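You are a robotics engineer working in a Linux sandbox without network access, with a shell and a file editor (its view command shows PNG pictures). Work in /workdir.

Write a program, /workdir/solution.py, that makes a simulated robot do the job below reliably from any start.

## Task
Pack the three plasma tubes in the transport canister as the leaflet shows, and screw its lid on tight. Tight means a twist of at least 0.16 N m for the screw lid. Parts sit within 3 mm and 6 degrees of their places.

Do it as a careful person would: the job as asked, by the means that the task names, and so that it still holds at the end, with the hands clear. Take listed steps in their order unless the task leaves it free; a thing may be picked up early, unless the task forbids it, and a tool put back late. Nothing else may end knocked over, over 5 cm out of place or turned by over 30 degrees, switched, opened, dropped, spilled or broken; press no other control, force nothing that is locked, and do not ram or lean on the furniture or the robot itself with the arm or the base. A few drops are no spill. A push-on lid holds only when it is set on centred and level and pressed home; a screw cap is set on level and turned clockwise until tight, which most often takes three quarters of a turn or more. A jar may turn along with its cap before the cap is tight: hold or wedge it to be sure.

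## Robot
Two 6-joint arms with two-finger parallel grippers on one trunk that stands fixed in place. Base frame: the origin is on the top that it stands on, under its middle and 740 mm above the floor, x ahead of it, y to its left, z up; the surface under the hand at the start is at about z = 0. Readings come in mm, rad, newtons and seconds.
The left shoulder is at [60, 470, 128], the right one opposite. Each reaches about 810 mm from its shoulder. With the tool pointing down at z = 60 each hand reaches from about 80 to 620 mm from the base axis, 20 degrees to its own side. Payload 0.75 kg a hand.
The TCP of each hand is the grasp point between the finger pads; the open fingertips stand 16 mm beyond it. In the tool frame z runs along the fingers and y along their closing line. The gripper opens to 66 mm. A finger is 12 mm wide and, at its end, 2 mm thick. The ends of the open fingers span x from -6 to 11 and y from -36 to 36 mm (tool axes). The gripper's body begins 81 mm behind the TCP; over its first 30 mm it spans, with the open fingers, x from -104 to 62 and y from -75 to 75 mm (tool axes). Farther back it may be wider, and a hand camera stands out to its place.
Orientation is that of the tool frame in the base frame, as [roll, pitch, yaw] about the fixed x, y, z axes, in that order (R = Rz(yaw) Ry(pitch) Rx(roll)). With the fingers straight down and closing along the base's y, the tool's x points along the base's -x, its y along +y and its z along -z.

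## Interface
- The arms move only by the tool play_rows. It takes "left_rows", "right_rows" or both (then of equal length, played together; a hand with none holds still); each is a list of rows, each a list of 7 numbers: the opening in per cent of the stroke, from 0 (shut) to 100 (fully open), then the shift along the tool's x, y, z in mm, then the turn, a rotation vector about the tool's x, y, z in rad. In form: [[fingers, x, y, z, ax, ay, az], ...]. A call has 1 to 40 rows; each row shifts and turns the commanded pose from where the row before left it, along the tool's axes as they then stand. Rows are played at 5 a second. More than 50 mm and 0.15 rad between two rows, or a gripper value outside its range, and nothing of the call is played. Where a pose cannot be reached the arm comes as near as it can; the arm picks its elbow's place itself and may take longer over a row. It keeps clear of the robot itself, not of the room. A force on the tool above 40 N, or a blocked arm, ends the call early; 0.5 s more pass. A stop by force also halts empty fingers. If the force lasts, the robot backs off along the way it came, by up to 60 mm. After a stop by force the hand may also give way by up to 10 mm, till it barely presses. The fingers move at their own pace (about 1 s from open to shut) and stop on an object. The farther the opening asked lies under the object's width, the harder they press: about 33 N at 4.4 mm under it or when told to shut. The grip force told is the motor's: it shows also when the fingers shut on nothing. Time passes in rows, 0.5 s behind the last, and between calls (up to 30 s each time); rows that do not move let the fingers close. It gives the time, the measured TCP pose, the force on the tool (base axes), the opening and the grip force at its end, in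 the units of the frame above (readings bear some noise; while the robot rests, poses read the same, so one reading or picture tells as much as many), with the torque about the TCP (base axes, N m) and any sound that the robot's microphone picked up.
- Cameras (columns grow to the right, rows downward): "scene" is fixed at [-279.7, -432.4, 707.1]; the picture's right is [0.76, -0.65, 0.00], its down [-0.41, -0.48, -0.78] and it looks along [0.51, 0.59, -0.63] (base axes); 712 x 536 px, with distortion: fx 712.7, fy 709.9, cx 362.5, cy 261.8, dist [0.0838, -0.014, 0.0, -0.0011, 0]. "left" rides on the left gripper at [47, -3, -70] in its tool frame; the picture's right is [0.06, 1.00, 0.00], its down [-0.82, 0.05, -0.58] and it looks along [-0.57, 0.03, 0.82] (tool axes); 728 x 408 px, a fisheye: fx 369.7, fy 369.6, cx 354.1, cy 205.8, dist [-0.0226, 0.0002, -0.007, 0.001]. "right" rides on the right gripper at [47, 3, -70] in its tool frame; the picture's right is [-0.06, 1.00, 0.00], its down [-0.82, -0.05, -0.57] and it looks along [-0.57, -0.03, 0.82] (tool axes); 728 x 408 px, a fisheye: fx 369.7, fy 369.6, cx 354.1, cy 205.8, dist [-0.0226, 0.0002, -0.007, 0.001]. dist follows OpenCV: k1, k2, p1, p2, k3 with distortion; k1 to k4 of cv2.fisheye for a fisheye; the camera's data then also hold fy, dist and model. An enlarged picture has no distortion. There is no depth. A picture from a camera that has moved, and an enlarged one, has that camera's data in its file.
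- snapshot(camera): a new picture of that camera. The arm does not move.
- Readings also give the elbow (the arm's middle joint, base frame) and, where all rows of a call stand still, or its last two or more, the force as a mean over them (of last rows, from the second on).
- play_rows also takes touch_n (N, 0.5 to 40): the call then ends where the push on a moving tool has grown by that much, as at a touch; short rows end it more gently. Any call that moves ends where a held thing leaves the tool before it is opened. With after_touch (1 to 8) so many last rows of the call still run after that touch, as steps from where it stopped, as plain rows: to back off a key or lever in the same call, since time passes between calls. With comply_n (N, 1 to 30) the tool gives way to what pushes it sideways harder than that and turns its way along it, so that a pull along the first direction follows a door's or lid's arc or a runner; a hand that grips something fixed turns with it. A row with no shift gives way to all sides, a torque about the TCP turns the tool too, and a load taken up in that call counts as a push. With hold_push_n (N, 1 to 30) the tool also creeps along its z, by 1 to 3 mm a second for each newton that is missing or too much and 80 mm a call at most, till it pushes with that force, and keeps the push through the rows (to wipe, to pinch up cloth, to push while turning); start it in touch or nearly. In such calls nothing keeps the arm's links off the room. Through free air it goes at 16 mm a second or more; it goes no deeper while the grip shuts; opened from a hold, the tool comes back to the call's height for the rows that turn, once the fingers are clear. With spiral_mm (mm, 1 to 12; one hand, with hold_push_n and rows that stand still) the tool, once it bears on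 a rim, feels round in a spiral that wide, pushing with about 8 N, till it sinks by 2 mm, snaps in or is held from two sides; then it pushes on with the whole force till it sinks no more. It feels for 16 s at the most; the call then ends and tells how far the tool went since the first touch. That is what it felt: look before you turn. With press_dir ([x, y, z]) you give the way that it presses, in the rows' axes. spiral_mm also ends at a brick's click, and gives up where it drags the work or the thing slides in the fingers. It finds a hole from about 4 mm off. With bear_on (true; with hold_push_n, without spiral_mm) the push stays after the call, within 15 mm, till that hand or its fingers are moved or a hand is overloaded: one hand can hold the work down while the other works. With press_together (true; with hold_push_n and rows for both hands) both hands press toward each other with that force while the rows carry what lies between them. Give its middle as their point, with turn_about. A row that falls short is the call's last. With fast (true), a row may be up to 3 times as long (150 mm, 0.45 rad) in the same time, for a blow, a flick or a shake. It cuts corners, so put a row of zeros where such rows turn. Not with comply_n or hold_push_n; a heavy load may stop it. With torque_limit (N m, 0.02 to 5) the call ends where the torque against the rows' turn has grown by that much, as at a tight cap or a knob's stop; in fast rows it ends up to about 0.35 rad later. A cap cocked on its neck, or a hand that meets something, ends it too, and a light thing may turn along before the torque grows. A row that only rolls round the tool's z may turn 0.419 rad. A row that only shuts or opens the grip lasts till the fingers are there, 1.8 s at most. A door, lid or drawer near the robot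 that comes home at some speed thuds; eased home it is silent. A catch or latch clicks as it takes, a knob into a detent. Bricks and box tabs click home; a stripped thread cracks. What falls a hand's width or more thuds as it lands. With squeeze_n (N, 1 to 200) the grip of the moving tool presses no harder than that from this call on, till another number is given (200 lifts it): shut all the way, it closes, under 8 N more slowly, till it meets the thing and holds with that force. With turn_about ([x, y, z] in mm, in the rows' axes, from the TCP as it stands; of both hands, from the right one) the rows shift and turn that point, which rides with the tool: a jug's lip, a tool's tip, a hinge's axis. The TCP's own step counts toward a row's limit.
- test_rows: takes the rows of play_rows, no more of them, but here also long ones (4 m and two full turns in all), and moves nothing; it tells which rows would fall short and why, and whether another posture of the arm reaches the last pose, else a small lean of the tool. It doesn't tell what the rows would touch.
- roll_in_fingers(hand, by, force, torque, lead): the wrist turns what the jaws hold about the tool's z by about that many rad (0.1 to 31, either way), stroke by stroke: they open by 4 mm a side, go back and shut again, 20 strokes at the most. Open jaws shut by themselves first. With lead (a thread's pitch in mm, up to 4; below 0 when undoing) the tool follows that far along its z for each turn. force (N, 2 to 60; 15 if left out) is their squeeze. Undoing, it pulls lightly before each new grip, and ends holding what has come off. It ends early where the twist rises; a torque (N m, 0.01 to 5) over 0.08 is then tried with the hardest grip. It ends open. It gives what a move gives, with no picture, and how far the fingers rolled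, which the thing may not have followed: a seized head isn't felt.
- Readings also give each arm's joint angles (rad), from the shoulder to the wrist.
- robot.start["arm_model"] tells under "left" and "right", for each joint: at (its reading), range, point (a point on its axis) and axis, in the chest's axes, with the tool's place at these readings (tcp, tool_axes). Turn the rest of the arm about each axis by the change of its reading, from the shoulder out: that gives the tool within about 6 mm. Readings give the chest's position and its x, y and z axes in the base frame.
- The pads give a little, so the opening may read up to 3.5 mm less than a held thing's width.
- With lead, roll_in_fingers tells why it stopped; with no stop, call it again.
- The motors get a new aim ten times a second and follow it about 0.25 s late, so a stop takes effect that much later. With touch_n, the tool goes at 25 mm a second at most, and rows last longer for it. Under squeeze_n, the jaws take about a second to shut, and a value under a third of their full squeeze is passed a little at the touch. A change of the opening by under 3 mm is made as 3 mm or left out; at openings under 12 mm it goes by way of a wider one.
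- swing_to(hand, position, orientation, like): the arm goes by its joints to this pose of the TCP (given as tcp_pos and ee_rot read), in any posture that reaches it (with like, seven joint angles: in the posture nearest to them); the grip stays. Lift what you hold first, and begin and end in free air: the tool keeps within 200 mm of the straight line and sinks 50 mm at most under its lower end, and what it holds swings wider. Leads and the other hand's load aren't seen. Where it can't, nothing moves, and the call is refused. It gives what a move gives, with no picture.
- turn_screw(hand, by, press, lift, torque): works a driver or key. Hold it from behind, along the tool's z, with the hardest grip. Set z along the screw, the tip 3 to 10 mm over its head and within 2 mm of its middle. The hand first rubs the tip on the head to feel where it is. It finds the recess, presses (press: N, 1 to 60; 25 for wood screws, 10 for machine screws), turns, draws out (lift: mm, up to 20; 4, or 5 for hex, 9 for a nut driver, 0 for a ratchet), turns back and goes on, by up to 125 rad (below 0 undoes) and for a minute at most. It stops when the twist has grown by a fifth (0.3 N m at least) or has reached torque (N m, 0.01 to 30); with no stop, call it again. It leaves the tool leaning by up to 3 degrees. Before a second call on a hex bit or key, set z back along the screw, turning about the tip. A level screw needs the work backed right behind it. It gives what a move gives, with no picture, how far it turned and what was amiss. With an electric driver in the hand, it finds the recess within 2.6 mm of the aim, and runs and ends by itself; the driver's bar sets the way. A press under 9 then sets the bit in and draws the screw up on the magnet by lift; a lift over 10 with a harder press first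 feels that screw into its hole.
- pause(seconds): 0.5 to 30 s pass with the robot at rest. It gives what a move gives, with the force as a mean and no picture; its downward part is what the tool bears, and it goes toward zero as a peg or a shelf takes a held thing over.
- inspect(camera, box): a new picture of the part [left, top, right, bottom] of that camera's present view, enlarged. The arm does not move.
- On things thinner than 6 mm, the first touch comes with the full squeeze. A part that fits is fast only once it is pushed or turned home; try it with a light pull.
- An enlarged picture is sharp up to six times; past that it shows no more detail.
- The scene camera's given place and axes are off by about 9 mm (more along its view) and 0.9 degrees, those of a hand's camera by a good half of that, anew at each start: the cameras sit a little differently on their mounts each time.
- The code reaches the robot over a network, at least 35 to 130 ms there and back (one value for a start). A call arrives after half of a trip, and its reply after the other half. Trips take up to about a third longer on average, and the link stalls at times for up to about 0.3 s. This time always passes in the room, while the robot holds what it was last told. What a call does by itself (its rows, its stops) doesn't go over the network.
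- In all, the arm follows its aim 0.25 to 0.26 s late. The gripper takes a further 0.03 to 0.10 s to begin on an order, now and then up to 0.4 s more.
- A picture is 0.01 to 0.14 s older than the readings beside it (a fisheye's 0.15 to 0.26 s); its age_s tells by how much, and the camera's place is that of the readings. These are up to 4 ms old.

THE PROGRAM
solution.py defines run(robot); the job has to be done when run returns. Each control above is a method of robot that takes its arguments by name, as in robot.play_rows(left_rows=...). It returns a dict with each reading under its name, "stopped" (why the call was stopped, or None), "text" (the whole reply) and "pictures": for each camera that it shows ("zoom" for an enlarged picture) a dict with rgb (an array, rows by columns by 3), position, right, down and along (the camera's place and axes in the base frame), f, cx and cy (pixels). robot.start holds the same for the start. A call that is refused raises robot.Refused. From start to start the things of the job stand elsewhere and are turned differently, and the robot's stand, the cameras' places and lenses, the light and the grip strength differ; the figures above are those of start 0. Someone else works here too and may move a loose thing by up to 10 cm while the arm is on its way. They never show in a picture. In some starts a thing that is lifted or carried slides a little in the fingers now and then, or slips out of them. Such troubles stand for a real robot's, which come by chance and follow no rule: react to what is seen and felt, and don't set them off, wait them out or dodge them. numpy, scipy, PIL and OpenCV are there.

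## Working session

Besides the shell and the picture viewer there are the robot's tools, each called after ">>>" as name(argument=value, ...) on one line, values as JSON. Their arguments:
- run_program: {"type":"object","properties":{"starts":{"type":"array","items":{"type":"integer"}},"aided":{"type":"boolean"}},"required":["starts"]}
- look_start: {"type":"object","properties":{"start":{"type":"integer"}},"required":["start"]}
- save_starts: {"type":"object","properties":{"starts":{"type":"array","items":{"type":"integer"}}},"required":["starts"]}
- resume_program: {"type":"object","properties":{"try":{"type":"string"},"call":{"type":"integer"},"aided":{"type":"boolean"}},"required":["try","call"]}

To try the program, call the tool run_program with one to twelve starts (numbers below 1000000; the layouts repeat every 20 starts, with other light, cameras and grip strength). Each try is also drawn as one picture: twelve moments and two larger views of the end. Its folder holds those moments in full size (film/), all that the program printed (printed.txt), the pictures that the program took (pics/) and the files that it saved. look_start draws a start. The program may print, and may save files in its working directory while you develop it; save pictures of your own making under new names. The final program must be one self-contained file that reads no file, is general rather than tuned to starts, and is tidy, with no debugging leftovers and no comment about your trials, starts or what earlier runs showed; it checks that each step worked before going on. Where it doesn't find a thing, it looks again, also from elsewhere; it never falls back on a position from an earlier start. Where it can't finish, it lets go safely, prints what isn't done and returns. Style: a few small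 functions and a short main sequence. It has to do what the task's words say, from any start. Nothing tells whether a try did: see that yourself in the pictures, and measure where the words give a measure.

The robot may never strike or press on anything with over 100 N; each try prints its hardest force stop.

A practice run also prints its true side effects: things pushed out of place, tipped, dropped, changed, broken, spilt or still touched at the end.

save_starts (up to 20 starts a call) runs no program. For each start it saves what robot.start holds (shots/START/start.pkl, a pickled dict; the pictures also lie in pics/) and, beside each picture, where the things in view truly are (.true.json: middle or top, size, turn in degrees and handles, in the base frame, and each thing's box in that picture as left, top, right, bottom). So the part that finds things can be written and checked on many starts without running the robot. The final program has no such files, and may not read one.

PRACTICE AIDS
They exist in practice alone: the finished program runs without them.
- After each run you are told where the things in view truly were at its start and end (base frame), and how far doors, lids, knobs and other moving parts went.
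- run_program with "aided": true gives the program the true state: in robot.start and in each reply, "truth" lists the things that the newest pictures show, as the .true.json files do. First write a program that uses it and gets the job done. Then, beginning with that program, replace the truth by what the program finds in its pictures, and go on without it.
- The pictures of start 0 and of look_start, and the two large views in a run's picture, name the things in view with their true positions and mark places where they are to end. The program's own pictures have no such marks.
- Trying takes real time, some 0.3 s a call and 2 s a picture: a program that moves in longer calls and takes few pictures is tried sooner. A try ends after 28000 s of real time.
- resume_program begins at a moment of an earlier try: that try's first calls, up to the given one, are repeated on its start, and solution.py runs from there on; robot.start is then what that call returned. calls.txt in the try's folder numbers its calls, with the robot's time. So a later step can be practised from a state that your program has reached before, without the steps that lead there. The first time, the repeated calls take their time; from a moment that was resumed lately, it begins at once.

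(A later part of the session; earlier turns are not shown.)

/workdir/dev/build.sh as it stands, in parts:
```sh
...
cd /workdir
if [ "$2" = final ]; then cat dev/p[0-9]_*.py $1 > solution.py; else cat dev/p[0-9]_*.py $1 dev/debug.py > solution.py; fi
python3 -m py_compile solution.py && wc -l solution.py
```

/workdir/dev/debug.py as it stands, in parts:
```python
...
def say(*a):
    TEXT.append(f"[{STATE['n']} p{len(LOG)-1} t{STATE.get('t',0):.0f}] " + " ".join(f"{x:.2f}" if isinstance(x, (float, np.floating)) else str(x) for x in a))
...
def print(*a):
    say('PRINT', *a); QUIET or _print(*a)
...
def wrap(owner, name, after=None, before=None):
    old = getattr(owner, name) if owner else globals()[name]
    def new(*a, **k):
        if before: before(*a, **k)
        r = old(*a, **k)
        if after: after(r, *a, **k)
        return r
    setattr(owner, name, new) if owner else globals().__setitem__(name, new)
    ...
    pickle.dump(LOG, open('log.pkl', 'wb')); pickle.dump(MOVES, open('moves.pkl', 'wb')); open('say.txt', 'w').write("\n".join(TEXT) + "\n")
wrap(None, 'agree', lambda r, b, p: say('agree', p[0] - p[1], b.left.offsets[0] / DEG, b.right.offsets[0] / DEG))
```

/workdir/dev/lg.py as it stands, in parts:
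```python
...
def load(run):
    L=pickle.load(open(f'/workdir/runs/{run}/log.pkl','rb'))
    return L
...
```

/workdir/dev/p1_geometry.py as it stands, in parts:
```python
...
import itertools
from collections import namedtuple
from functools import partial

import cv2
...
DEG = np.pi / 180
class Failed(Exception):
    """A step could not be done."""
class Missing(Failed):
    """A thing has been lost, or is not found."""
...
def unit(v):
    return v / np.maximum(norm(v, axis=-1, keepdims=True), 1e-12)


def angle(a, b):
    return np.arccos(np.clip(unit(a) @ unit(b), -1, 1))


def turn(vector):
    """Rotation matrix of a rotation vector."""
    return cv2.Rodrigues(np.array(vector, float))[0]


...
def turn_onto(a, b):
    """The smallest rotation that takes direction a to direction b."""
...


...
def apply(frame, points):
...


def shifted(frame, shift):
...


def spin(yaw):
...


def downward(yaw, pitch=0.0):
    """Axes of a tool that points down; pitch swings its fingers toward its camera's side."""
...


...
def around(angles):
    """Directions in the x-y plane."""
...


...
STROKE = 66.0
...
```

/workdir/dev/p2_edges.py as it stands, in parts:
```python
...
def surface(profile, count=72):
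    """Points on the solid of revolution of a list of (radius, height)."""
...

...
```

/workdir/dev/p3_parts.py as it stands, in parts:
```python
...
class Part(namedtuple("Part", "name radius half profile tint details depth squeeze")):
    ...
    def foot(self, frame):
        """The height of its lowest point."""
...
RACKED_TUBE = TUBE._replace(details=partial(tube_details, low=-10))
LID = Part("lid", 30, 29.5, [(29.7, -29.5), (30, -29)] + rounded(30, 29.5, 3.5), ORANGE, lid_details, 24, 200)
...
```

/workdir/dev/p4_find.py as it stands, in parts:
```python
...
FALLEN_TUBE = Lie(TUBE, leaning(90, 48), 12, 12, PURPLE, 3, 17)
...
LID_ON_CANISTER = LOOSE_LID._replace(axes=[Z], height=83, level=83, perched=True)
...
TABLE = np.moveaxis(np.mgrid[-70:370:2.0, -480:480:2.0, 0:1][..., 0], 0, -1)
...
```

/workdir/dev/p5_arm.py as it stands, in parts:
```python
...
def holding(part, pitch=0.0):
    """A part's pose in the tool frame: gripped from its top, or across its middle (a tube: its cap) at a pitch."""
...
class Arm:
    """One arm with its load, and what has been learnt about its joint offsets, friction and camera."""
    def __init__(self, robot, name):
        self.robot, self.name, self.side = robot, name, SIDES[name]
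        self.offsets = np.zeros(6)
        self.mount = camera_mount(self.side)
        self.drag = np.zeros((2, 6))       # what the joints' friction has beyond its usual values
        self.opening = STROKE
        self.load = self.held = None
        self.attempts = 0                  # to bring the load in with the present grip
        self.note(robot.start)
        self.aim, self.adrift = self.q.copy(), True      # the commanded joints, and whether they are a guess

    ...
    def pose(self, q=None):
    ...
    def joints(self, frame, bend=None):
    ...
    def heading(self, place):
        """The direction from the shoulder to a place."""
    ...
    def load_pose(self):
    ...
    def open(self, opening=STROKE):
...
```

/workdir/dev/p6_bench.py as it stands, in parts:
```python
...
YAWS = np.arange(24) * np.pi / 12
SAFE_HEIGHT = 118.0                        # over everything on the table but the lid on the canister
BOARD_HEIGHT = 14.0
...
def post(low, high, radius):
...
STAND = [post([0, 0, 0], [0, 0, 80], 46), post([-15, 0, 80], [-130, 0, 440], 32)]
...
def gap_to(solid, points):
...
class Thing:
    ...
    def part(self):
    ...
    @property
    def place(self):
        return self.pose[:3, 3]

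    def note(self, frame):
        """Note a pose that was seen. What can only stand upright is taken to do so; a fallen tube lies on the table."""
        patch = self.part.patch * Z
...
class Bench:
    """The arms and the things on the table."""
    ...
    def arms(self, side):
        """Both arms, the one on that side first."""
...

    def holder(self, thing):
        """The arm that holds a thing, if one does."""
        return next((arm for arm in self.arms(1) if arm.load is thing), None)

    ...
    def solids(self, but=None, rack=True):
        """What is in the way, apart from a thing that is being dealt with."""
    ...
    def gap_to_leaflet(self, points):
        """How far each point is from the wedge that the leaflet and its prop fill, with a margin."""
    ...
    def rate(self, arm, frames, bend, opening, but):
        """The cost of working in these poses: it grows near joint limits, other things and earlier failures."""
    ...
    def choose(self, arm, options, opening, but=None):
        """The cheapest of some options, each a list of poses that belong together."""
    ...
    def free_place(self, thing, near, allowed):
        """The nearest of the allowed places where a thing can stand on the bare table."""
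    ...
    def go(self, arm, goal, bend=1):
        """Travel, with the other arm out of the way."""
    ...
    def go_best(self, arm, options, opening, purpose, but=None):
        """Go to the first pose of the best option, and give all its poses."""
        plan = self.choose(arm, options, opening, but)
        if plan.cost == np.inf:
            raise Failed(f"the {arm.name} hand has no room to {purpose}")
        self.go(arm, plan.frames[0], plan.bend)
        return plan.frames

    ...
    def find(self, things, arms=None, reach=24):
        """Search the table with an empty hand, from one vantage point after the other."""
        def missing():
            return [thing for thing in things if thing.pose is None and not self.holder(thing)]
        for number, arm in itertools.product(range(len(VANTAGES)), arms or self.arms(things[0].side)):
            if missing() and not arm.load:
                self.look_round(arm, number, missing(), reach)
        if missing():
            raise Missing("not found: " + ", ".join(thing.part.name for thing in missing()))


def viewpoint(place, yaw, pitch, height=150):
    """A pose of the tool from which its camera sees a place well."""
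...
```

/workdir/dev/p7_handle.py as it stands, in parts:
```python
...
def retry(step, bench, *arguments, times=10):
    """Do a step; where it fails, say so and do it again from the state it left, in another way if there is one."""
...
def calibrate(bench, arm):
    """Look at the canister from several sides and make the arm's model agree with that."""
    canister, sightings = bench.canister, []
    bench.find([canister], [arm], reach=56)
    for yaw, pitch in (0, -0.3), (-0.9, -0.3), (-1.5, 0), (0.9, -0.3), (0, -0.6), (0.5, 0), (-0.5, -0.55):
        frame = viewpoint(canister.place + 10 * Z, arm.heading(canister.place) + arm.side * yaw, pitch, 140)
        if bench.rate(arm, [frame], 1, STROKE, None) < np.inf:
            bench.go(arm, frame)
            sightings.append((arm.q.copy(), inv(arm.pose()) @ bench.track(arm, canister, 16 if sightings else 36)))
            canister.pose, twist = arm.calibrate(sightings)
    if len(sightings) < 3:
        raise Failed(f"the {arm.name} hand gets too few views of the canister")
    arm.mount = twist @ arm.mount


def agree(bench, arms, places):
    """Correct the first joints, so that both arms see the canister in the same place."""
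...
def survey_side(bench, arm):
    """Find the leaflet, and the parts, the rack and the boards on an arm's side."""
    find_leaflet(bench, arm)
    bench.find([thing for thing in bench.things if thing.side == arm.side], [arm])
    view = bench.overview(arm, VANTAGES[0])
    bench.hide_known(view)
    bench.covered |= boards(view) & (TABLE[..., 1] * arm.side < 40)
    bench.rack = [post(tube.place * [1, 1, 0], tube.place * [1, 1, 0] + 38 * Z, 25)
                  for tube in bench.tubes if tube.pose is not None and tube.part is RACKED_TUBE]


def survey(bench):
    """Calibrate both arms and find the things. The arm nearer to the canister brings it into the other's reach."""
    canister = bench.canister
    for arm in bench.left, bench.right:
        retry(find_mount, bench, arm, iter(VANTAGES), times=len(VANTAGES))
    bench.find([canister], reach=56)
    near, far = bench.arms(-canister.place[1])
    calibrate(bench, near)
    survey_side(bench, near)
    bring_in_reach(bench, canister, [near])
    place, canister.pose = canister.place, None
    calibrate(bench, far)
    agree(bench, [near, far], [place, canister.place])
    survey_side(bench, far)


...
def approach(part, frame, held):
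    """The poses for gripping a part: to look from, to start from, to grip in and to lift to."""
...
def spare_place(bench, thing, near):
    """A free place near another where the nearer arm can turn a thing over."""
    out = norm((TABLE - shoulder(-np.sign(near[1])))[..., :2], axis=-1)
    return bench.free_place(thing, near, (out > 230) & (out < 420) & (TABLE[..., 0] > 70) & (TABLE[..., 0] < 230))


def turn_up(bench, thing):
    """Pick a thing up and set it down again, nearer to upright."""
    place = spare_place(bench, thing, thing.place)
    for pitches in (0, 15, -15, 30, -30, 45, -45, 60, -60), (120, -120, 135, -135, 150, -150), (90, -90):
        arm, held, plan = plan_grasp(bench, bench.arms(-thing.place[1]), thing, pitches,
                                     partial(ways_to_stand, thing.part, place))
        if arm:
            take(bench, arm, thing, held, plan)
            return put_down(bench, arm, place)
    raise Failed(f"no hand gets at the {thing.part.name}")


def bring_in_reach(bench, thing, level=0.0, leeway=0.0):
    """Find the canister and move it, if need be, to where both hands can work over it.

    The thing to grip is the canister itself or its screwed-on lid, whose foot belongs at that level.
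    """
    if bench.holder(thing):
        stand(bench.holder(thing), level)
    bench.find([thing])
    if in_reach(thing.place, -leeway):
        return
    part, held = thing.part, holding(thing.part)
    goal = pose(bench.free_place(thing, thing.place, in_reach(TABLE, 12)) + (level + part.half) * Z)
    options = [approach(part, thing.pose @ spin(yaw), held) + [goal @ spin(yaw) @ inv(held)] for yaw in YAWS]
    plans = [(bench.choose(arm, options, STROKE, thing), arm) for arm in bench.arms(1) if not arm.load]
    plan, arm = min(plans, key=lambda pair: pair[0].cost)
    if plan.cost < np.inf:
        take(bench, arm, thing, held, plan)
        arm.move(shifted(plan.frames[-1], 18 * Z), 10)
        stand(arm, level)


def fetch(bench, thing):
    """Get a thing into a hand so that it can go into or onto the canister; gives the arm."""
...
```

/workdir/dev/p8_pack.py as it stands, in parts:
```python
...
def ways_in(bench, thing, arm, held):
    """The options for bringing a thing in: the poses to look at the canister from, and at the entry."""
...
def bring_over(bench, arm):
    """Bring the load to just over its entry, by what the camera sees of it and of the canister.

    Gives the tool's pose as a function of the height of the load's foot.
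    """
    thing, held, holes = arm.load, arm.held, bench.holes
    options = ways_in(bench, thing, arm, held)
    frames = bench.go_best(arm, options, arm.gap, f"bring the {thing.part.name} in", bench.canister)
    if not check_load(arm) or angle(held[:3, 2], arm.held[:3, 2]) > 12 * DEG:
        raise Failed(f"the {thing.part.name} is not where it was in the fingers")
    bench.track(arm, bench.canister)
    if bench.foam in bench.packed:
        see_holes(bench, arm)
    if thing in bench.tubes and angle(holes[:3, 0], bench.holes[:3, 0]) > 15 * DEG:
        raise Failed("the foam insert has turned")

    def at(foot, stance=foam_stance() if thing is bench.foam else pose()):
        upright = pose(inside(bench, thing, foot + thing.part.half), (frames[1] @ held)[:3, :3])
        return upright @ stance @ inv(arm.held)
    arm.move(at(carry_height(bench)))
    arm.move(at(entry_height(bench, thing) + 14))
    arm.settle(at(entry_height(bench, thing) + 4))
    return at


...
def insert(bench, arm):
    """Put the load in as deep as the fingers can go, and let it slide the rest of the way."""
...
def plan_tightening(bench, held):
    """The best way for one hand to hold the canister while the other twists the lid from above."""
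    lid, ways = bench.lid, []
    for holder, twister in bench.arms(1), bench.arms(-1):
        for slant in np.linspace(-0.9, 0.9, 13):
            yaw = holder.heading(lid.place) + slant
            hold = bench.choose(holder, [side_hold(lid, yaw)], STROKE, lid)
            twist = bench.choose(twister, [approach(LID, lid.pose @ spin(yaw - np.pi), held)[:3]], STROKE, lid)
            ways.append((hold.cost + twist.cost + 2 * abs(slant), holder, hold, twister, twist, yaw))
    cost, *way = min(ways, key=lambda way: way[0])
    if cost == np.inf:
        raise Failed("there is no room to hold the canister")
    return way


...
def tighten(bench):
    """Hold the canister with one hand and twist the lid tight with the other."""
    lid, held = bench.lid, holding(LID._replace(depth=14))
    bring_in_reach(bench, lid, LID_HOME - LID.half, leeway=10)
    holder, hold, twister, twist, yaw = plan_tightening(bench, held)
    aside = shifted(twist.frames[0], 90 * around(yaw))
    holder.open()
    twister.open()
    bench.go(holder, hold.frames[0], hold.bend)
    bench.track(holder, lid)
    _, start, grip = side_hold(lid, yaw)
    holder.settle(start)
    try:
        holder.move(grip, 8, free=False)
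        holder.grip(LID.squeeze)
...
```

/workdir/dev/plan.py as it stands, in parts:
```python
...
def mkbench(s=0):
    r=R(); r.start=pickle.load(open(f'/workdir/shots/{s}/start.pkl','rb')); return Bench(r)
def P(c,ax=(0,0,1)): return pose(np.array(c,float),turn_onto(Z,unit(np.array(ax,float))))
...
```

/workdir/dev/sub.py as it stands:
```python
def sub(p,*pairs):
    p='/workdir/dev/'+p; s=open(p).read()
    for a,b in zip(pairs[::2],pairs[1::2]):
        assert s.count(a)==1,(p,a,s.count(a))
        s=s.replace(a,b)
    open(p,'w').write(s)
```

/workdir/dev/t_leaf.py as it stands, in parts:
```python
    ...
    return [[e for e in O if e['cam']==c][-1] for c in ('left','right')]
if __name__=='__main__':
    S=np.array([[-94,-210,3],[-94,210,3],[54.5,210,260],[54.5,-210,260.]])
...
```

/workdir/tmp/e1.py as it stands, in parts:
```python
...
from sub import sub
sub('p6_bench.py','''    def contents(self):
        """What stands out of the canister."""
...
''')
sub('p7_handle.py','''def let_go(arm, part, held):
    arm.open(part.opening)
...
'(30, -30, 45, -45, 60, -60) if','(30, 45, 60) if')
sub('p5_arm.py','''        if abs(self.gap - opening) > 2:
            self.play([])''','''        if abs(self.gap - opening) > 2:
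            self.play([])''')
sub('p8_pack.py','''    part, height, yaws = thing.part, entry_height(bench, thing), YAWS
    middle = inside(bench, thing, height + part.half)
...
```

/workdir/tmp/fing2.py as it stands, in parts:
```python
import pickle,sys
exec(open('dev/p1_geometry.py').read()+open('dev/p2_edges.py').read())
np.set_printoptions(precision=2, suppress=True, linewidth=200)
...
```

```bash
cd /workdir/dev && python3 - <<'E'
from sub import sub
sub('p1_geometry.py', 'from collections import namedtuple\n', 'from collections import namedtuple\nfrom contextlib import suppress\n')
sub('p5_arm.py', '''        self.offsets = np.zeros(6)
''', '''        self.offsets, self.calibrated = np.zeros(6), False
''')
sub('p6_bench.py', '''    def place(self):
        return self.pose[:3, 3]
''', '''    def place(self):
        if self.pose is None:
            raise Missing(f"the place of the {self.part.name} is not known")
        return self.pose[:3, 3]
''',
'''    def holder(self, thing):''', '''    def free_arms(self, side):
        return [arm for arm in self.arms(side) if arm.calibrated and not arm.load]

    def holder(self, thing):''',
'''arms or self.arms(things[0].side)):
            if missing() and not arm.load:''', '''arms or self.free_arms(things[0].side)):
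            if missing():''')
sub('p7_handle.py', '''    canister, sightings = bench.canister, []
    bench.find(''', '''    canister, sightings = bench.canister, []
    canister.pose = None
    bench.find(''',
'''    arm.mount = twist @ arm.mount
''', '''    arm.mount, arm.calibrated = twist @ arm.mount, True
    return canister.place
''',
'''    bench.find([thing for thing in bench.things if thing.side == arm.side], [arm])
''', '''    with suppress(Missing):                # the other arm may yet see them
        bench.find([thing for thing in bench.things if thing.side == arm.side], [arm])
''',
'''    bench.find([canister], reach=56)
    near, far''', '''    bench.find([canister], bench.arms(1), reach=56)
    near, far''',
'''    bring_in_reach(bench, canister, [near])
    place, canister.pose = canister.place, None
    calibrate(bench, far)
    agree(bench, [near, far], [place, canister.place])
    survey_side(bench, far)
''', '''    retry(bring_in_reach, bench, canister)
    agree(bench, [near, far], [canister.place, calibrate(bench, far)])
    survey_side(bench, far)
    bench.find(bench.things)
''',
'''for arm in bench.arms(1) if not arm.load]
    plan, arm = min(plans''', '''for arm in bench.free_arms(1)]
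    plan, arm = min(plans''')
sub('p8_pack.py', '''    aside = shifted(twist.frames[0], 90 * around(yaw))
''', '''    aside = twist.frames[-1]
''',
'''            twist = bench.choose(twister, [approach(LID, lid.pose @ spin(yaw - np.pi), held)[:3]], STROKE, lid)
''', '''            frames = approach(LID, lid.pose @ spin(yaw - np.pi), held)[:3]
            twist = bench.choose(twister, [frames + [shifted(frames[0], 90 * around(yaw))]], STROKE, lid)
''')
sub('debug.py', "wrap(None, 'agree', lambda r, b, p:", "wrap(None, 'find_leaflet', lambda r, b, a: say('leaflet', a.name, b.leaflet[:2, 3], np.degrees(np.arctan2(b.leaflet[1, 0], b.leaflet[0, 0]))))\nwrap(None, 'agree', lambda r, b, a, p:")
E
cat > t_plan.py <<'E'
"""offline planning study: layouts + displaced things"""
import sys,pickle,glob,re,json,time; sys.path.insert(0,'/workdir/dev')
exec(''.join(open(f).read() for f in sorted(glob.glob('/workdir/dev/p[1-8]_*.py'))))
np.set_printoptions(precision=1, suppress=True, linewidth=200)
LEAF={0:(429,-20,-111),1:(383,17,-93),2:(355,-152,-84),3:(399,15,-106),4:(368,79,-90),5:(380,60,-91),6:(390,-61,-102),7:(413,-137,-104),8:(452,-41,-77),9:(411,51,-80),10:(401,-25,-96),11:(355,-45,-84),12:(447,-103,-85),13:(425,-22,-84),14:(396,-6,-93),15:(438,-18,-80),16:(383,-36,-96),17:(387,-147,-87),18:(384,-32,-80),19:(370,83,-95)}
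LB={0:(142,-187,-99),1:(126,-206,-117),2:(51,-278,-78),3:(108,-186,-123),4:(51,-180,-56),5:(29,-246,-81),6:(146,-245,-94),7:(161,-302,-96),8:(146,-223,-94),9:(180,-197,-118),10:(98,-176,-75),11:(33,-140,-90),12:(182,-214,-96),13:(203,-122,-70),14:(62,-157,-125),15:(151,-171,-88),16:(114,-198,-76),17:(176,-276,-104),18:(55,-128,-94),19:(127,-142,-98)}
TB={0:(146,218,-91),1:(144,235,-95),2:(121,173,-87),3:(98,210,-90),4:(80,189,-98),5:(151,144,-96),6:(100,176,-76),7:(144,112,-93),8:(106,184,-102),9:(99,199,-104),10:(148,210,-90),11:(85,260,-90),12:(145,160,-91),13:(190,258,-79),14:(118,236,-84),15:(164,204,-92),16:(124,204,-82),17:(160,99,-80),18:(98,260,-90),19:(98,210,-90)}
class R: pass
def rect(P,c,w,h):
    l=apply(inv(pose([c[0],c[1],0],turn(Z*c[2]*DEG))),P); return np.maximum(abs(l[...,0])-w/2,abs(l[...,1])-h/2)
def make(s):
    r=R(); r.start=pickle.load(open(f'/workdir/shots/{s}/start.pkl','rb')); b=Bench(r)
    for a in b.left,b.right:
        a.calibrated=True; a.bend=1; a.q=a.joints(pose([190,-380*a.side,240],downward(0)),1)
    txt=open(glob.glob(f'/workdir/runs/04[56]_start{100+s}/say.txt')[0]).read(); txt=txt[:txt.index('STEP pad')]
    tubes=[]
    for m in re.finditer(r'see ([a-z ]+) \[(.*?)\] ax\[(.*?)\] ([\d.]+) ([\d.]+)',txt):
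        n=m[1]; T=pose(np.array(m[2].split(),float),turn_onto(Z,unit(np.array(m[3].split(),float))))
        if float(m[4])<0.75: continue
        if n=='tube':
            if all(norm(T[:3,3]-t[:3,3])>15 for t in tubes): tubes.append(T)
        else: {'canister':b.canister,'pad':b.pad,'foam insert':b.foam,'lid':b.lid}[n].note(T)
    for t,T in zip(b.tubes,tubes): t.note(T)
    b.rack=[post(t.place*[1,1,0],t.place*[1,1,0]+38*Z,25) for t in b.tubes]
    b.covered=(rect(TABLE,LB[s],110,120)<4)|(rect(TABLE,TB[s],150,170)<4)
    x,y,yaw=LEAF[s]; b.leaflet=pose([x,y,0],turn(Z*(yaw+90)*DEG))@pose([-100,0,0])
    return b
TRACE=[]
def take(bench,arm,thing,held,plan):
    TRACE.append(f"take {thing.part.name[:4]} {arm.name[0]} p{np.degrees(angle(held[:3,2],-Z)):.0f} c{plan.cost:.1f}")
    thing.pose=None; arm.load,arm.held,arm.attempts=thing,held,0; arm.q=arm.joints(plan.frames[2],plan.bend); arm.bend=plan.bend; arm.gap=2*thing.part.radius
    if thing.part is RACKED_TUBE: thing.lie=FALLEN_TUBE
def _goto(arm,frame,bend=None):
    arm.bend=bend or arm.bend; arm.q=arm.joints(frame)
Arm.move=lambda a,g,*x,**k: _goto(a,g)
def _go(b,a,g,bend=1): b.visited=g; _goto(a,g,bend)
Bench.go=_go
_choose=Bench.choose
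def _gb(b,arm,options,opening,purpose,but=None):
    plan=b.choose(arm,options,opening,but)
    if plan.cost==np.inf: raise Failed(f"the {arm.name} hand has no room to {purpose}")
    TRACE.append(f"go c{plan.cost:.1f}"); b.go(arm,plan.frames[0],plan.bend); return plan.frames
Bench.go_best=_gb
def stand(arm,level=0):
    t=arm.load; T=arm.load_pose(); T=shifted(T,(level-t.part.foot(T))*Z)
    if abs(T[2,2])>0.7:
        T=pose(T[:3,3]*[1,1,0]+(t.part.half+level)*Z, np.eye(3) if T[2,2]>0 or t.part is not LID else turn(X*np.pi))
    t.note(T); arm.load=None; TRACE.append(f"stood {t.place.round().astype(int)}")
def sim(b,thing):
    arm=fetch(b,thing); plan=b.choose(arm,ways_in(b,thing,arm,arm.held),arm.gap,b.canister)
    TRACE.append(f"in c{plan.cost:.1f}")
    if plan.cost==np.inf: raise Failed('no way in')
    arm.load=None; b.packed.append(thing)
def views(b,arm):
    c=b.canister.place
    return sum(b.rate(arm,[viewpoint(c+10*Z,arm.heading(c)+arm.side*yaw,pitch,140)],1,STROKE,None)<np.inf for yaw,pitch in ((0,-0.3),(-0.9,-0.3),(-1.5,0),(0.9,-0.3),(0,-0.6),(0.5,0),(-0.5,-0.55)))
if __name__=='__main__':
  for s in map(int,sys.argv[1:]):
    b=make(s); TRACE.clear()
    try:
        for t in b.pad,b.foam,*b.tubes,b.lid: sim(b,t); TRACE.append('|')
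        b.lid.lie=LID_ON_CANISTER; b.lid.note(pose(b.canister.place*[1,1,0]+80*Z)); b.canister.pose=None
        w=plan_tightening(b,holding(LID._replace(depth=14))); TRACE.append(f"tight {w[1].cost:.1f} {w[3].cost:.1f}")
    except Failed as e: TRACE.append(f'FAILED {e}')
    print(s,' '.join(TRACE).replace('take ','').replace(' c',' '),flush=True)
E
cd .. && time (python3 dev/t_plan.py 0 1 2 3 4 5 6 7 8 9 > tmp/a.txt & python3 dev/t_plan.py 10 11 12 13 14 15 16 17 18 19 > tmp/b.txt; wait); cat tmp/a.txt tmp/b.txt
```

```text
0 pad l p0 2.1 in 0.1 | foam l p0 0.3 in 0.2 | tube l p0 0.4 in 0.1 | tube l p0 0.2 in 0.1 | tube l p0 0.1 in 0.1 | lid r p120 4.4 go 0.6 stood [ 228 -288   30] lid r p45 2.1 go 0.4 stood [ 228 -288   30] lid r p0 1.2 in 0.5 | tight 0.7 0.2
1 pad l p0 2.1 in 0.1 | foam l p0 0.3 in 0.2 | tube l p0 0.4 in 0.1 | tube l p0 0.1 in 0.1 | tube l p0 0.2 in 0.1 | lid r p0 1.3 in 0.9 | tight 0.8 0.3
2 cani r p0 0.2 stood [114 -40  31] pad l p0 2.0 in 0.1 | foam l p0 0.4 in 0.3 | tube l p0 0.5 in 0.1 | tube l p0 0.1 in 0.1 | tube l p0 0.2 in 0.1 | lid r p0 1.4 in 1.1 | tight 1.0 0.2
3 pad l p0 1.6 in 0.1 | foam l p0 0.3 in 0.2 | tube l p0 0.3 in 0.1 | tube l p0 0.2 in 0.1 | tube l p0 0.1 in 0.1 | lid r p0 1.4 in 0.9 | tight 0.9 0.3
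4 pad l p15 3.2 go 2.3 stood [196 182   8] pad l p0 1.6 in 0.1 | foam l p0 0.4 in 0.1 | tube l p0 0.3 in 0.1 | tube l p0 0.2 in 0.1 | tube l p0 0.1 in 0.1 | lid r p0 1.2 in 0.9 | tight 0.9 0.2
5 pad l p0 1.7 in 0.1 | foam l p0 0.3 in 0.1 | tube l p0 0.3 in 0.1 | tube l p0 0.2 in 0.1 | tube l p0 0.2 in 0.1 | lid r p0 2.4 in 0.9 | tight 0.7 0.3
6 cani l p0 0.1 stood [128 -38  31] pad l p0 2.0 in 0.1 | foam l p0 0.2 in 0.1 | tube l p0 0.3 in 0.1 | tube l p0 0.1 in 0.1 | tube l p0 0.2 in 0.2 | lid r p0 1.8 in 0.9 | tight 0.8 0.2
7 cani r p0 0.1 stood [144 -36  31] pad l p0 1.8 in 0.1 | foam l p0 0.2 in 0.2 | tube l p0 0.3 in 0.1 | tube l p0 0.2 in 0.1 | tube l p0 0.2 in 0.1 | lid r p0 1.0 in 0.9 | tight 0.8 0.2
8 pad l p0 2.4 in 0.2 | foam l p0 0.4 in 0.1 | tube l p0 0.3 in 0.1 | tube l p0 0.1 in 0.1 | tube l p0 0.1 in 0.1 | lid r p60 4.8 go 0.4 stood [ 164 -120   30] lid r p0 1.0 in 0.5 | tight 0.6 0.2
9 pad l p0 3.5 in 0.2 | foam l p0 0.7 in 0.3 | tube l p0 0.4 in 0.1 | tube l p0 0.1 in 0.1 | tube l p0 0.2 in 0.2 | lid r p0 1.3 in 0.9 | tight 0.5 0.3
10 pad l p0 2.0 in 0.1 | foam l p0 0.3 in 0.2 | tube l p0 0.3 in 0.1 | tube l p0 0.2 in 0.1 | tube l p0 0.1 in 0.1 | lid r p0 1.3 in 0.8 | tight 1.0 0.2
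11 cani r p0 0.2 stood [114  40  31] pad l p0 2.0 in 0.1 | foam l p0 0.4 in 0.2 | tube l p0 0.4 in 0.1 | tube l p0 0.2 in 0.1 | tube l p0 0.1 in 0.1 | lid r p0 1.3 in 0.7 | tight 0.9 0.2
12 cani r p0 0.1 stood [198 -24  31] pad l p0 1.7 in 0.1 | foam l p0 0.3 in 0.2 | tube l p0 0.3 in 0.1 | tube l p0 0.2 in 0.1 | tube l p0 0.2 in 0.1 | lid r p0 1.2 in 0.9 | tight 0.7 0.3
13 cani l p0 0.1 stood [164  32  31] pad l p45 3.4 go 0.5 stood [ 74 240   8] pad l p0 1.6 in 0.1 | foam l p0 0.4 in 0.1 | tube l p0 0.3 in 0.1 | tube l p0 0.2 in 0.1 | tube l p0 0.2 in 0.1 | lid r p0 1.2 in 0.8 | tight 0.6 0.3
14 cani l p0 0.1 stood [154  34  31] pad l p0 1.7 in 0.1 | foam l p0 1.6 in 0.1 | tube l p0 0.2 in 0.1 | tube l p0 0.2 in 0.1 | tube l p0 0.1 in 0.1 | lid r p15 1.1 go 0.1 stood [104 -58  30] lid r p0 1.4 in 0.9 | tight 1.1 0.2
15 pad l p0 1.7 in 0.1 | foam l p0 0.3 in 0.1 | tube l p0 0.4 in 0.1 | tube l p0 0.2 in 0.1 | tube l p0 0.2 in 0.1 | lid r p120 3.5 go 0.1 stood [ 228 -270   30] lid r p45 2.0 go 0.4 stood [ 228 -270   30] lid r p0 1.2 in 0.8 | tight 1.2 0.1
16 pad l p0 2.2 in 0.1 | foam l p0 0.5 in 0.2 | tube l p0 0.4 in 0.1 | tube l p0 0.1 in 0.1 | tube l p0 0.1 in 0.1 | lid r p0 1.2 in 0.9 | tight 0.9 0.2
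17 cani r p0 0.2 stood [164 -32  31] pad l p0 1.9 in 0.1 | foam l p0 0.4 in 0.3 | tube l p0 0.5 in 0.1 | tube l p0 0.2 in 0.1 | tube l p0 0.3 in 0.1 | lid r p0 1.1 in 0.8 | tight 0.7 0.3
18 cani l p0 0.1 stood [144  36  31] pad l p45 6.8 go 3.2 stood [216 254   8] pad l p0 3.8 in 0.1 | foam l p0 0.3 in 0.1 | tube l p0 0.3 in 0.1 | tube l p0 0.2 in 0.1 | tube l p0 0.1 in 0.1 | lid r p0 1.1 in 0.8 | tight 0.8 0.2
19 pad l p0 1.5 in 0.1 | foam l p0 0.3 in 0.2 | tube l p0 0.3 in 0.1 | tube l p0 0.2 in 0.1 | tube l p0 0.1 in 0.1 | lid r p0 1.2 in 0.9 | tight 1.0 0.2
real	0m20.902s
user	0m37.806s
sys	0m0.448s
```

```bash
cd /workdir && cat > dev/t_disp.py <<'E'
import sys; sys.argv, args = sys.argv[:1], sys.argv[1:]
exec(open('/workdir/dev/t_plan.py').read().split("if __name__")[0])
import copy
N=int(args[0]); stats={}
for s in map(int,args[1:]):
    rng=np.random.default_rng(s)
    for name in 'canister','pad','foam','lid':
        for k in range(N):
            b=make(s); t=getattr(b,name); TRACE.clear()
            for _ in range(200):
                p=t.place*[1,1,0]+rng.uniform(50,100)*around(np.array(rng.uniform(0,6.283)))
                g=[gap_to(o,p+20*Z) for o in b.solids(t)[:-len(STAND)]]+[rect(p,LB[s],110,120),rect(p,TB[s],150,170),b.gap_to_leaflet(p)+10,norm(p)-46]+[norm(p-[60,y,0])-105 for y in (470,-470)]
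                if min(g)>t.part.radius+8 and p[0]>-60: break
            else: continue
            t.note(pose(p+t.part.half*Z,np.eye(3) if t.pose[2,2]>0 else turn(X*np.pi)))
            ok=True
            try:
                if name=='canister':
                    near,far=b.arms(-p[1]); far.calibrated=False
                    if views(b,near)<3: raise Failed(f'views {views(b,near)}')
                    bring_in_reach(b,t); far.calibrated=True
                    if views(b,far)<3: raise Failed(f'far views {views(b,far)}')
                    sim(b,b.pad); sim(b,b.foam); sim(b,b.lid)
                else:
                    for o in b.pad,b.foam:
                        if o is t: break
                        o.pose=None
                    bring_in_reach(b,b.canister); TRACE.clear(); sim(b,t)
            except Failed as e: ok=False; print(s,name,p[:2].round().astype(int),e,' '.join(TRACE)[:100],flush=True)
            stats.setdefault(name,[]).append(ok)
print({k:(sum(v),len(v)) for k,v in stats.items()})
E
time (python3 dev/t_disp.py 8 0 1 2 3 4 5 6 7 8 9 > tmp/a.txt 2>&1 & python3 dev/t_disp.py 8 10 11 12 13 14 15 16 17 18 19 > tmp/b.txt 2>&1; wait); cat tmp/a.txt tmp/b.txt | cut -c1-150
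```

```text
5 pad [15 88] the pad does not stay upright take pad l p15 c4.6 go c2.3 stood [74 52  8] take pad l p15 c5.0 go c2.3 stood [74 52  8] take pad l
{'canister': (80, 80), 'pad': (79, 80), 'foam': (80, 80), 'lid': (80, 80)}
{'canister': (80, 80), 'pad': (80, 80), 'foam': (80, 80), 'lid': (80, 80)}
real	3m20.290s
user	6m6.055s
sys	0m8.935s
```

```bash
cd /workdir/dev && python3 - <<'E'
from sub import sub
sub('p7_handle.py', '''    return bench.free_place(thing, near, (out > 230) & (out < 420) & (TABLE[..., 0] > 70) & (TABLE[..., 0] < 230))
''', '''    allowed = (out > 230) & (out < 420) & (TABLE[..., 0] > 70) & (TABLE[..., 0] < 230) & (norm(TABLE, axis=-1) > 120)
    return bench.free_place(thing, near, allowed)
''')
E
cat > t_drop.py <<'E'
import sys; sys.argv, args = sys.argv[:1], sys.argv[1:]
exec(open('/workdir/dev/t_plan.py').read().split("if __name__")[0])
N=int(args[0]); stats={}
for s in map(int,args[2:]):
    rng=np.random.default_rng(s)
    for name in args[1].split(','):
        for k in range(N):
            b=make(s); bring_in_reach(b,b.canister); t=b.tubes[0] if name=='tube' else getattr(b,name); TRACE.clear()
            for o in b.pad,b.foam,*b.tubes:
                if o is t: break
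                o.pose=None; b.packed.append(o)
            start=t.place.copy()
            if name=='tube': t.lie=FALLEN_TUBE
            for _ in range(200):
                u=rng.uniform(); p=(u*start+(1-u)*b.canister.place)*[1,1,0]+np.r_[rng.normal(0,50,2),0]
                ax=around(np.array(rng.uniform(0,6.283))) if name!='pad' else Z
                T=pose(p,turn_onto(Z,ax)); T=shifted(T,-t.part.foot(T)*Z); H=apply(T,surface([(t.part.radius,z) for z in np.linspace(-t.part.half,t.part.half,9)],24))
                on=[rect(H,LB[s],110,120),rect(H,TB[s],150,170)]
                if any(o.max()<0 for o in on): T=shifted(T,10*Z); H=H+10*Z
                elif any(o.min()<0 for o in on): continue
                g=[gap_to(o,H).min() for o in b.solids(t)]+[b.gap_to_leaflet(H).min()+10]
                if min(g)>1 and p[0]>-40: break
            else: continue
            t.note(T); ok=True
            try: sim(b,t)
            except Failed as e: ok=False; print(s,name,T[:3,3].round().astype(int),ax[:2],f'gaps {min(g[:-7]):.0f} stand {g[-7]:.0f} leaf {g[-1]:.0f}',e,' '.join(TRACE)[:60],flush=True)
            stats.setdefault(name,[]).append(ok)
print({k:(sum(v),len(v)) for k,v in stats.items()})
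E
cd ..; time (python3 dev/t_drop.py 6 pad,foam,tube,lid 0 1 2 3 4 5 6 7 8 9 > tmp/a.txt 2>&1 & python3 dev/t_drop.py 6 pad,foam,tube,lid 10 11 12 13 14 15 16 17 18 19 > tmp/b.txt 2>&1; wait); cat tmp/a.txt tmp/b.txt | cut -c1-170
```

```text
Still running in the background as job /tmp/bash_jobs.1000/a7f4aa4b7544 (pid 13688).
```

```bash
cd /workdir && cat tmp/a.txt tmp/b.txt | sed 's/no hand gets at the/NOHAND/; s/does not stay upright/LOOP/; s/take //g' | cut -c1-130
```

```text
0 tube [90 58  8] [-0.2  1. ] gaps 49 stand 47 leaf 189 the tube LOOP tube l p90 c3.6 go c0.5 stood [98 70  8] tube l p9
0 lid [ 240 -110   30] [ 0.9 -0.5] gaps 75 stand 187 leaf 12 the lid LOOP lid r p120 c4.0 go c0.2 stood [196 -86  30] lid r 
1 foam [195  86  22] [0.7 0.7] gaps 47 stand 137 leaf 58 the foam insert LOOP foam l p120 c4.0 go c0.2 stood [194  86  22] foam 
1 foam [144 -88  22] [0.9 0.4] gaps 13 stand 90 leaf 93 the foam insert LOOP foam r p120 c4.0 go c0.2 stood [ 144 -106   22] fo
1 foam [215  21  22] [0.9 0.5] gaps 11 stand 139 leaf 36 the foam insert LOOP foam l p120 c8.4 go c0.3 stood [194  72  22] foam 
1 tube [132  50   8] [ 0.8 -0.7] gaps 11 stand 73 leaf 103 the tube LOOP tube l p120 c7.9 go c1.7 stood [124  68   8] tube 
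1 tube [151  78   8] [0.7 0.7] gaps 47 stand 83 leaf 92 the tube LOOP tube l p120 c6.1 go c1.1 stood [150  78   8] tube 
2 pad [72 10  8] [0. 0.] gaps 17 stand 4 leaf 123 NOHAND pad 
2 foam [193  65  22] [-0.9  0.4] gaps 18 stand 124 leaf 14 the foam insert LOOP foam l p90 c3.8 go c0.4 stood [124  56  22] foam l
2 foam [177  43  22] [-1.   0.3] gaps 43 stand 104 leaf 27 the foam insert LOOP foam l p90 c3.2 go c0.4 stood [124  56  22] foam l
2 foam [174 -64  22] [-0.4  0.9] gaps 5 stand 106 leaf 44 the foam insert LOOP foam r p120 c5.4 go c1.3 stood [ 166 -114   22] fo
2 tube [147 -21   8] [ 0.3 -1. ] gaps 2 stand 83 leaf 71 NOHAND tube 
2 tube [192  18   8] [-1.  -0.3] gaps 30 stand 106 leaf 3 the tube LOOP tube l p90 c6.6 go c2.8 stood [124  56   8] tube l
2 tube [ 54 -11   8] [-0.2 -1. ] gaps 30 stand 2 leaf 144 NOHAND tube 
2 tube [157  45   8] [ 1.  -0.3] gaps 46 stand 80 leaf 33 the tube LOOP tube l p120 c8.2 go c2.7 stood [124  56   8] tube 
2 tube [102  39   8] [ 0.8 -0.5] gaps 27 stand 38 leaf 85 the tube LOOP tube l p90 c6.6 go c2.2 stood [116  54   8] tube l
2 lid [ 148 -129   30] [0.4 0.9] gaps 27 stand 115 leaf 64 the lid LOOP lid r p120 c3.7 go c0.3 stood [ 148 -132   30] lid
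2 lid [ 201 -160   30] [ 1.  -0.2] gaps 80 stand 171 leaf 21 the lid LOOP lid r p120 c3.5 go c0.1 stood [ 162 -168   30] lid
2 lid [158 -86  30] [0.5 0.9] gaps 5 stand 104 leaf 51 the lid LOOP lid r p120 c7.3 go c0.5 stood [ 158 -128   30] lid
2 lid [ 180 -130   30] [1.  0.3] gaps 49 stand 134 leaf 37 the lid LOOP lid r p120 c3.9 go c0.3 stood [ 158 -130   30] lid
3 tube [26 55  8] [ 0.9 -0.5] gaps 45 stand 7 leaf 199 NOHAND tube 
3 tube [87 81  8] [-0.  1.] gaps 23 stand 44 leaf 174 the tube LOOP tube l p90 c6.0 go c1.0 stood [94 76  8] tube l p9
3 tube [77 68  8] [0. 1.] gaps 28 stand 27 leaf 182 the tube LOOP tube l p90 c6.0 go c0.9 stood [94 76  8] tube l p9
3 tube [173  83   8] [-0.9  0.5] gaps 33 stand 119 leaf 84 the tube LOOP tube l p120 c4.8 go c0.9 stood [176  78   8] tube 
3 lid [181 -49  30] [-1.  0.] gaps 12 stand 107 leaf 54 the lid LOOP lid r p120 c5.1 go c0.5 stood [166 -98  30] lid r 
4 foam [127 -59  22] [-1.  0.] gaps 11 stand 63 leaf 100 NOHAND foam insert 
4 tube [147  67   8] [-0.9  0.5] gaps 24 stand 89 leaf 73 the tube LOOP tube l p90 c8.4 go c0.4 stood [184  74   8] tube l
4 tube [204  99   8] [-0.7 -0.7] gaps 54 stand 140 leaf 29 the tube LOOP tube l p120 c6.7 go c1.5 stood [184  74   8] tube 
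4 tube [204 114   8] [ 0.1 -1. ] gaps 49 stand 168 leaf 47 the tube LOOP tube l p120 c7.7 go c1.6 stood [184  74   8] tube 
4 tube [126  61   8] [ 0.9 -0.4] gaps 17 stand 66 leaf 91 NOHAND tube 
4 tube [160  94   8] [-0.6 -0.8] gaps 31 stand 100 leaf 70 the tube LOOP tube l p120 c7.4 go c1.5 stood [184  74   8] tube 
4 lid [202  38  30] [ 0.5 -0.8] gaps 23 stand 122 leaf 32 the lid LOOP lid l p120 c5.7 go c0.6 stood [184  74  30] lid l 
5 tube [141   7   8] [-0.6  0.8] gaps 12 stand 71 leaf 96 NOHAND tube 
5 tube [ 97 -76   8] [0.9 0.4] gaps 4 stand 55 leaf 123 NOHAND tube 
5 lid [144 -96  30] [-0.8  0.7] gaps 14 stand 97 leaf 88 the lid LOOP lid r p120 c3.9 go c0.2 stood [ 158 -114   30] lid
6 foam [152  30  22] [ 0.3 -1. ] gaps 12 stand 86 leaf 112 the foam insert LOOP foam l p120 c5.8 go c0.7 stood [150  60  22] foam 
6 foam [112  23  22] [-0.9  0.5] gaps 3 stand 35 leaf 142 the foam insert LOOP foam l p90 c5.0 go c0.3 stood [150  60  22] foam l
6 tube [93 44  8] [ 0.3 -1. ] gaps 22 stand 48 leaf 164 the tube LOOP tube l p90 c6.8 go c1.9 stood [110  54   8] tube l
6 tube [ 77 -33   8] [-0.6  0.8] gaps 5 stand 2 leaf 156 NOHAND tube 
6 tube [79 34  8] [ 0. -1.] gaps 24 stand 26 leaf 182 NOHAND tube 
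7 foam [ 82 -13  22] [0.7 0.7] gaps 11 stand 4 leaf 198 NOHAND foam insert 
7 foam [209  -3  22] [-0.4  0.9] gaps 24 stand 134 leaf 92 the foam insert LOOP foam r p120 c5.3 go c0.5 stood [220 -84  22] foam 
7 tube [ 82 -44   8] [ 0.8 -0.6] gaps 11 stand 6 leaf 178 NOHAND tube 
7 tube [ 96 -94   8] [0. 1.] gaps 17 stand 57 leaf 178 NOHAND tube 
7 tube [174 -14   8] [-0.8  0.6] gaps 2 stand 92 leaf 108 NOHAND tube 
7 tube [ 144 -101    8] [0.6 0.8] gaps 6 stand 122 leaf 130 NOHAND tube 
8 foam [263 106  22] [-1.   0.1] gaps 64 stand 205 leaf 22 the foam insert LOOP foam l p90 c3.2 go c0.2 stood [228 106  22] foam l
8 tube [150  75   8] [ 0.9 -0.3] gaps 3 stand 90 leaf 114 NOHAND tube 
8 lid [137 -62  30] [-0.1  1. ] gaps 34 stand 64 leaf 165 the lid LOOP lid r p120 c3.7 go c0.1 stood [136 -62  30] lid r 
9 foam [255  74  22] [0.9 0.5] gaps 55 stand 190 leaf 21 the foam insert LOOP foam l p120 c4.3 go c0.5 stood [218  82  22] foam 
9 foam [232  83  22] [ 0.8 -0.6] gaps 61 stand 167 leaf 40 the foam insert LOOP foam l p120 c5.5 go c0.4 stood [218  84  22] foam 
9 tube [230  71   8] [1.  0.2] gaps 54 stand 154 leaf 30 the tube LOOP tube l p120 c7.5 go c1.8 stood [210  78   8] tube 
9 lid [150 -74  30] [0.7 0.7] gaps 12 stand 84 leaf 128 the lid LOOP lid r p120 c4.1 go c0.4 stood [118 -82  30] lid r 
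{'pad': (59, 60), 'foam': (46, 60), 'tube': (32, 60), 'lid': (50, 60)}
10 tube [88 56  8] [ 0.5 -0.9] gaps 51 stand 50 leaf 167 the tube LOOP tube l p90 c4.3 go c0.7 stood [102  64   8] tube l
10 tube [95 54  8] [ 0.6 -0.8] gaps 42 stand 54 leaf 158 the tube LOOP tube l p90 c4.0 go c0.6 stood [104  60   8] tube l
10 tube [31 96  8] [0.4 0.9] gaps 49 stand 14 leaf 229 the tube LOOP tube l p90 c4.5 go c0.6 stood [98 70  8] tube l p9
10 tube [145 101   8] [-0.8  0.6] gaps 6 stand 117 leaf 115 the tube LOOP tube l p120 c13.0 go c2.2 stood [120  68   8] tube
10 lid [177 -81  30] [ 1.  -0.2] gaps 22 stand 115 leaf 76 the lid LOOP lid r p120 c4.3 go c0.2 stood [ 192 -100   30] lid
10 lid [145 -66  30] [-0.7  0.7] gaps 18 stand 76 leaf 103 the lid LOOP lid r p120 c4.5 go c0.3 stood [112 -64  30] lid r 
11 foam [164 -16  22] [-0.4  0.9] gaps 19 stand 88 leaf 59 the foam insert LOOP foam r p120 c4.6 go c0.3 stood [150 -60  22] foam 
11 tube [192 154   8] [-0.9  0.4] gaps 27 stand 176 leaf 4 the tube LOOP tube l p90 c7.7 go c0.7 stood [146 130   8] tube l
11 tube [140 136   8] [ 0.1 -1. ] gaps 20 stand 119 leaf 77 the tube LOOP tube l p90 c4.7 go c0.9 stood [146 130   8] tube l
11 tube [130 175   8] [-1.  0.] gaps 13 stand 144 leaf 52 NOHAND tube 
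11 lid [138 -56  30] [-0.4  0.9] gaps 42 stand 62 leaf 79 the lid LOOP lid r p120 c3.8 go c0.2 stood [138 -58  30] lid r 
11 lid [176  52  30] [-0.3  1. ] gaps 7 stand 108 leaf 40 NOHAND lid 
11 lid [ 89 -39  30] [-0.9  0.5] gaps 24 stand 21 leaf 115 the lid LOOP lid r p120 c3.9 go c0.3 stood [136 -58  30] lid r 
12 tube [133  -6   8] [-0.4 -0.9] gaps 32 stand 70 leaf 157 the tube LOOP tube r p90 c7.4 go c0.4 stood [106 -58   8] tube r
12 tube [91 20  8] [-0.6 -0.8] gaps 40 stand 16 leaf 186 NOHAND tube 
12 tube [275 -58   8] [0.9 0.5] gaps 32 stand 200 leaf 25 the tube LOOP tube r p120 c6.8 go c1.6 stood [ 228 -110    8] tu
12 lid [126  -2  30] [-0.3  0.9] gaps 7 stand 44 leaf 162 the lid LOOP lid r p90 c6.2 go c0.2 stood [106 -58  30] lid r p
12 lid [ 98 -61  30] [1.  0.3] gaps 51 stand 27 leaf 186 the lid LOOP lid r p120 c7.2 go c1.0 stood [102 -64  30] lid r 
13 foam [214 292  32] [-0.1 -1. ] gaps 8 stand 283 leaf 95 the foam insert LOOP foam l p120 c4.1 go c0.8 stood [218 140  22] foam 
13 foam [211  68  22] [-0.8 -0.6] gaps 8 stand 146 leaf 67 the foam insert LOOP foam l p120 c4.5 go c0.6 stood [228  94  22] foam 
13 foam [259  99  22] [-0.6 -0.8] gaps 61 stand 199 leaf 23 the foam insert LOOP foam l p120 c7.7 go c0.7 stood [228  94  22] foam
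13 tube [113  58   8] [-0.9 -0.5] gaps 13 stand 41 leaf 142 NOHAND tube 
13 tube [212  84   8] [ 0.9 -0.3] gaps 30 stand 147 leaf 54 the tube LOOP tube l p90 c3.9 go c0.7 stood [216 114   8] tube l
14 foam [151 351  22] [0.5 0.9] gaps 91 stand 310 leaf 131 NOHAND foam insert 
14 foam [130  85  22] [-0.2  1. ] gaps 3 stand 80 leaf 132 the foam insert LOOP foam l p90 c2.9 go c0.2 stood [104 108  23] foam l
14 foam [154  89  22] [1.  0.3] gaps 3 stand 103 leaf 105 NOHAND foam insert 
14 tube [224  53   8] [0.7 0.7] gaps 8 stand 145 leaf 38 the tube LOOP tube l p120 c10.1 go c1.9 stood [208 116   8] tube
14 tube [218  25   8] [-0.7  0.7] gaps 6 stand 144 leaf 41 NOHAND tube 
14 tube [193  94   8] [ 0.1 -1. ] gaps 14 stand 151 leaf 84 the tube LOOP tube l p120 c8.3 go c2.2 stood [208 116   8] tube 
14 lid [178 -34  30] [-0.3  1. ] gaps 16 stand 95 leaf 79 the lid LOOP lid r p120 c3.9 go c0.1 stood [166 -64  30] lid r 
14 lid [80 27 30] [-0.1 -1. ] gaps 16 stand 2 leaf 172 NOHAND lid 
14 lid [154 -56  30] [0. 1.] gaps 34 stand 82 leaf 105 the lid LOOP lid r p120 c4.0 go c0.2 stood [154 -64  30] lid r 
16 pad [74 22  8] [0. 0.] gaps 10 stand 8 leaf 166 NOHAND pad 
16 foam [152  41  22] [-0.9  0.5] gaps 3 stand 78 leaf 97 NOHAND foam insert 
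16 foam [143  78  22] [0.7 0.7] gaps 25 stand 88 leaf 109 the foam insert LOOP foam l p90 c2.9 go c0.1 stood [162  78  23] foam l
16 tube [ 67 -24   8] [-0.3  0.9] gaps 29 stand 1 leaf 169 NOHAND tube 
16 tube [144  73   8] [-0.2  1. ] gaps 13 stand 101 leaf 116 the tube LOOP tube l p120 c9.8 go c1.3 stood [186  72   8] tube 
16 tube [ 53 -47   8] [0.9 0.4] gaps 17 stand 10 leaf 164 NOHAND tube 
17 foam [ 122 -109   22] [-0.5  0.9] gaps 30 stand 87 leaf 122 the foam insert LOOP foam r p120 c3.8 go c0.2 stood [ 120 -110   22
17 tube [236  14   8] [ 1. -0.] gaps 22 stand 149 leaf 2 NOHAND tube 
17 tube [224 -45   8] [-0.9 -0.5] gaps 8 stand 149 leaf 18 NOHAND tube 
17 tube [181  10   8] [-1.  -0.1] gaps 6 stand 95 leaf 49 NOHAND tube 
17 tube [238 -33   8] [-0.4 -0.9] gaps 35 stand 180 leaf 19 the tube LOOP tube r p90 c6.3 go c0.4 stood [ 192 -126    8] tub
17 lid [ 90 -91  30] [0.1 1. ] gaps 26 stand 40 leaf 150 the lid LOOP lid r p120 c4.1 go c0.5 stood [ 88 -94  30] lid r 
18 foam [210 141  22] [0.7 0.7] gaps 58 stand 178 leaf 14 the foam insert LOOP foam l p120 c6.2 go c1.2 stood [168 134  22] foam 
18 foam [168 125  22] [-0.3  1. ] gaps 33 stand 135 leaf 60 the foam insert LOOP foam l p120 c7.0 go c0.9 stood [168 126  22] foam
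18 foam [209 158  22] [-0.5 -0.9] gaps 42 stand 184 leaf 14 the foam insert LOOP foam l p135 c12.2 go c1.3 stood [166 138  22] foa
18 tube [204  60   8] [-0.5 -0.9] gaps 7 stand 133 leaf 27 NOHAND tube 
18 tube [174  99   8] [-1. -0.] gaps 27 stand 115 leaf 38 the tube LOOP tube l p90 c4.7 go c0.6 stood [160 130   8] tube l
18 lid [209 -33  30] [0.2 1. ] gaps 27 stand 136 leaf 40 the lid LOOP lid r p120 c4.2 go c0.3 stood [194 -72  30] lid r 
19 foam [226 138  22] [-0.9  0.3] gaps 34 stand 186 leaf 20 the foam insert LOOP foam l p90 c3.3 go c0.4 stood [192 100  22] foam 
19 foam [196  83  22] [-0.2 -1. ] gaps 16 stand 134 leaf 49 the foam insert LOOP foam l p120 c8.9 go c1.1 stood [192  98  22] foam
19 foam [104 230  32] [ 0.3 -0.9] gaps 5 stand 173 leaf 140 the foam insert LOOP foam l p120 c8.8 go c4.7 stood [82 88 22] foam l 
19 foam [123  97  22] [0.8 0.6] gaps 20 stand 85 leaf 105 NOHAND foam insert 
19 tube [189 118   8] [-0.7 -0.7] gaps 33 stand 136 leaf 47 the tube LOOP tube l p120 c7.5 go c1.4 stood [192 100   8] tube 
19 tube [207  63   8] [0.5 0.9] gaps 8 stand 136 leaf 34 the tube LOOP tube l p120 c10.7 go c3.5 stood [192  98   8] tube
19 tube [85 68  8] [-0.4 -0.9] gaps 36 stand 24 leaf 143 NOHAND tube 
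19 tube [224  22   8] [0.7 0.7] gaps 28 stand 144 leaf 11 NOHAND tube 
{'pad': (59, 60), 'foam': (43, 60), 'tube': (32, 60), 'lid': (48, 60)}
```

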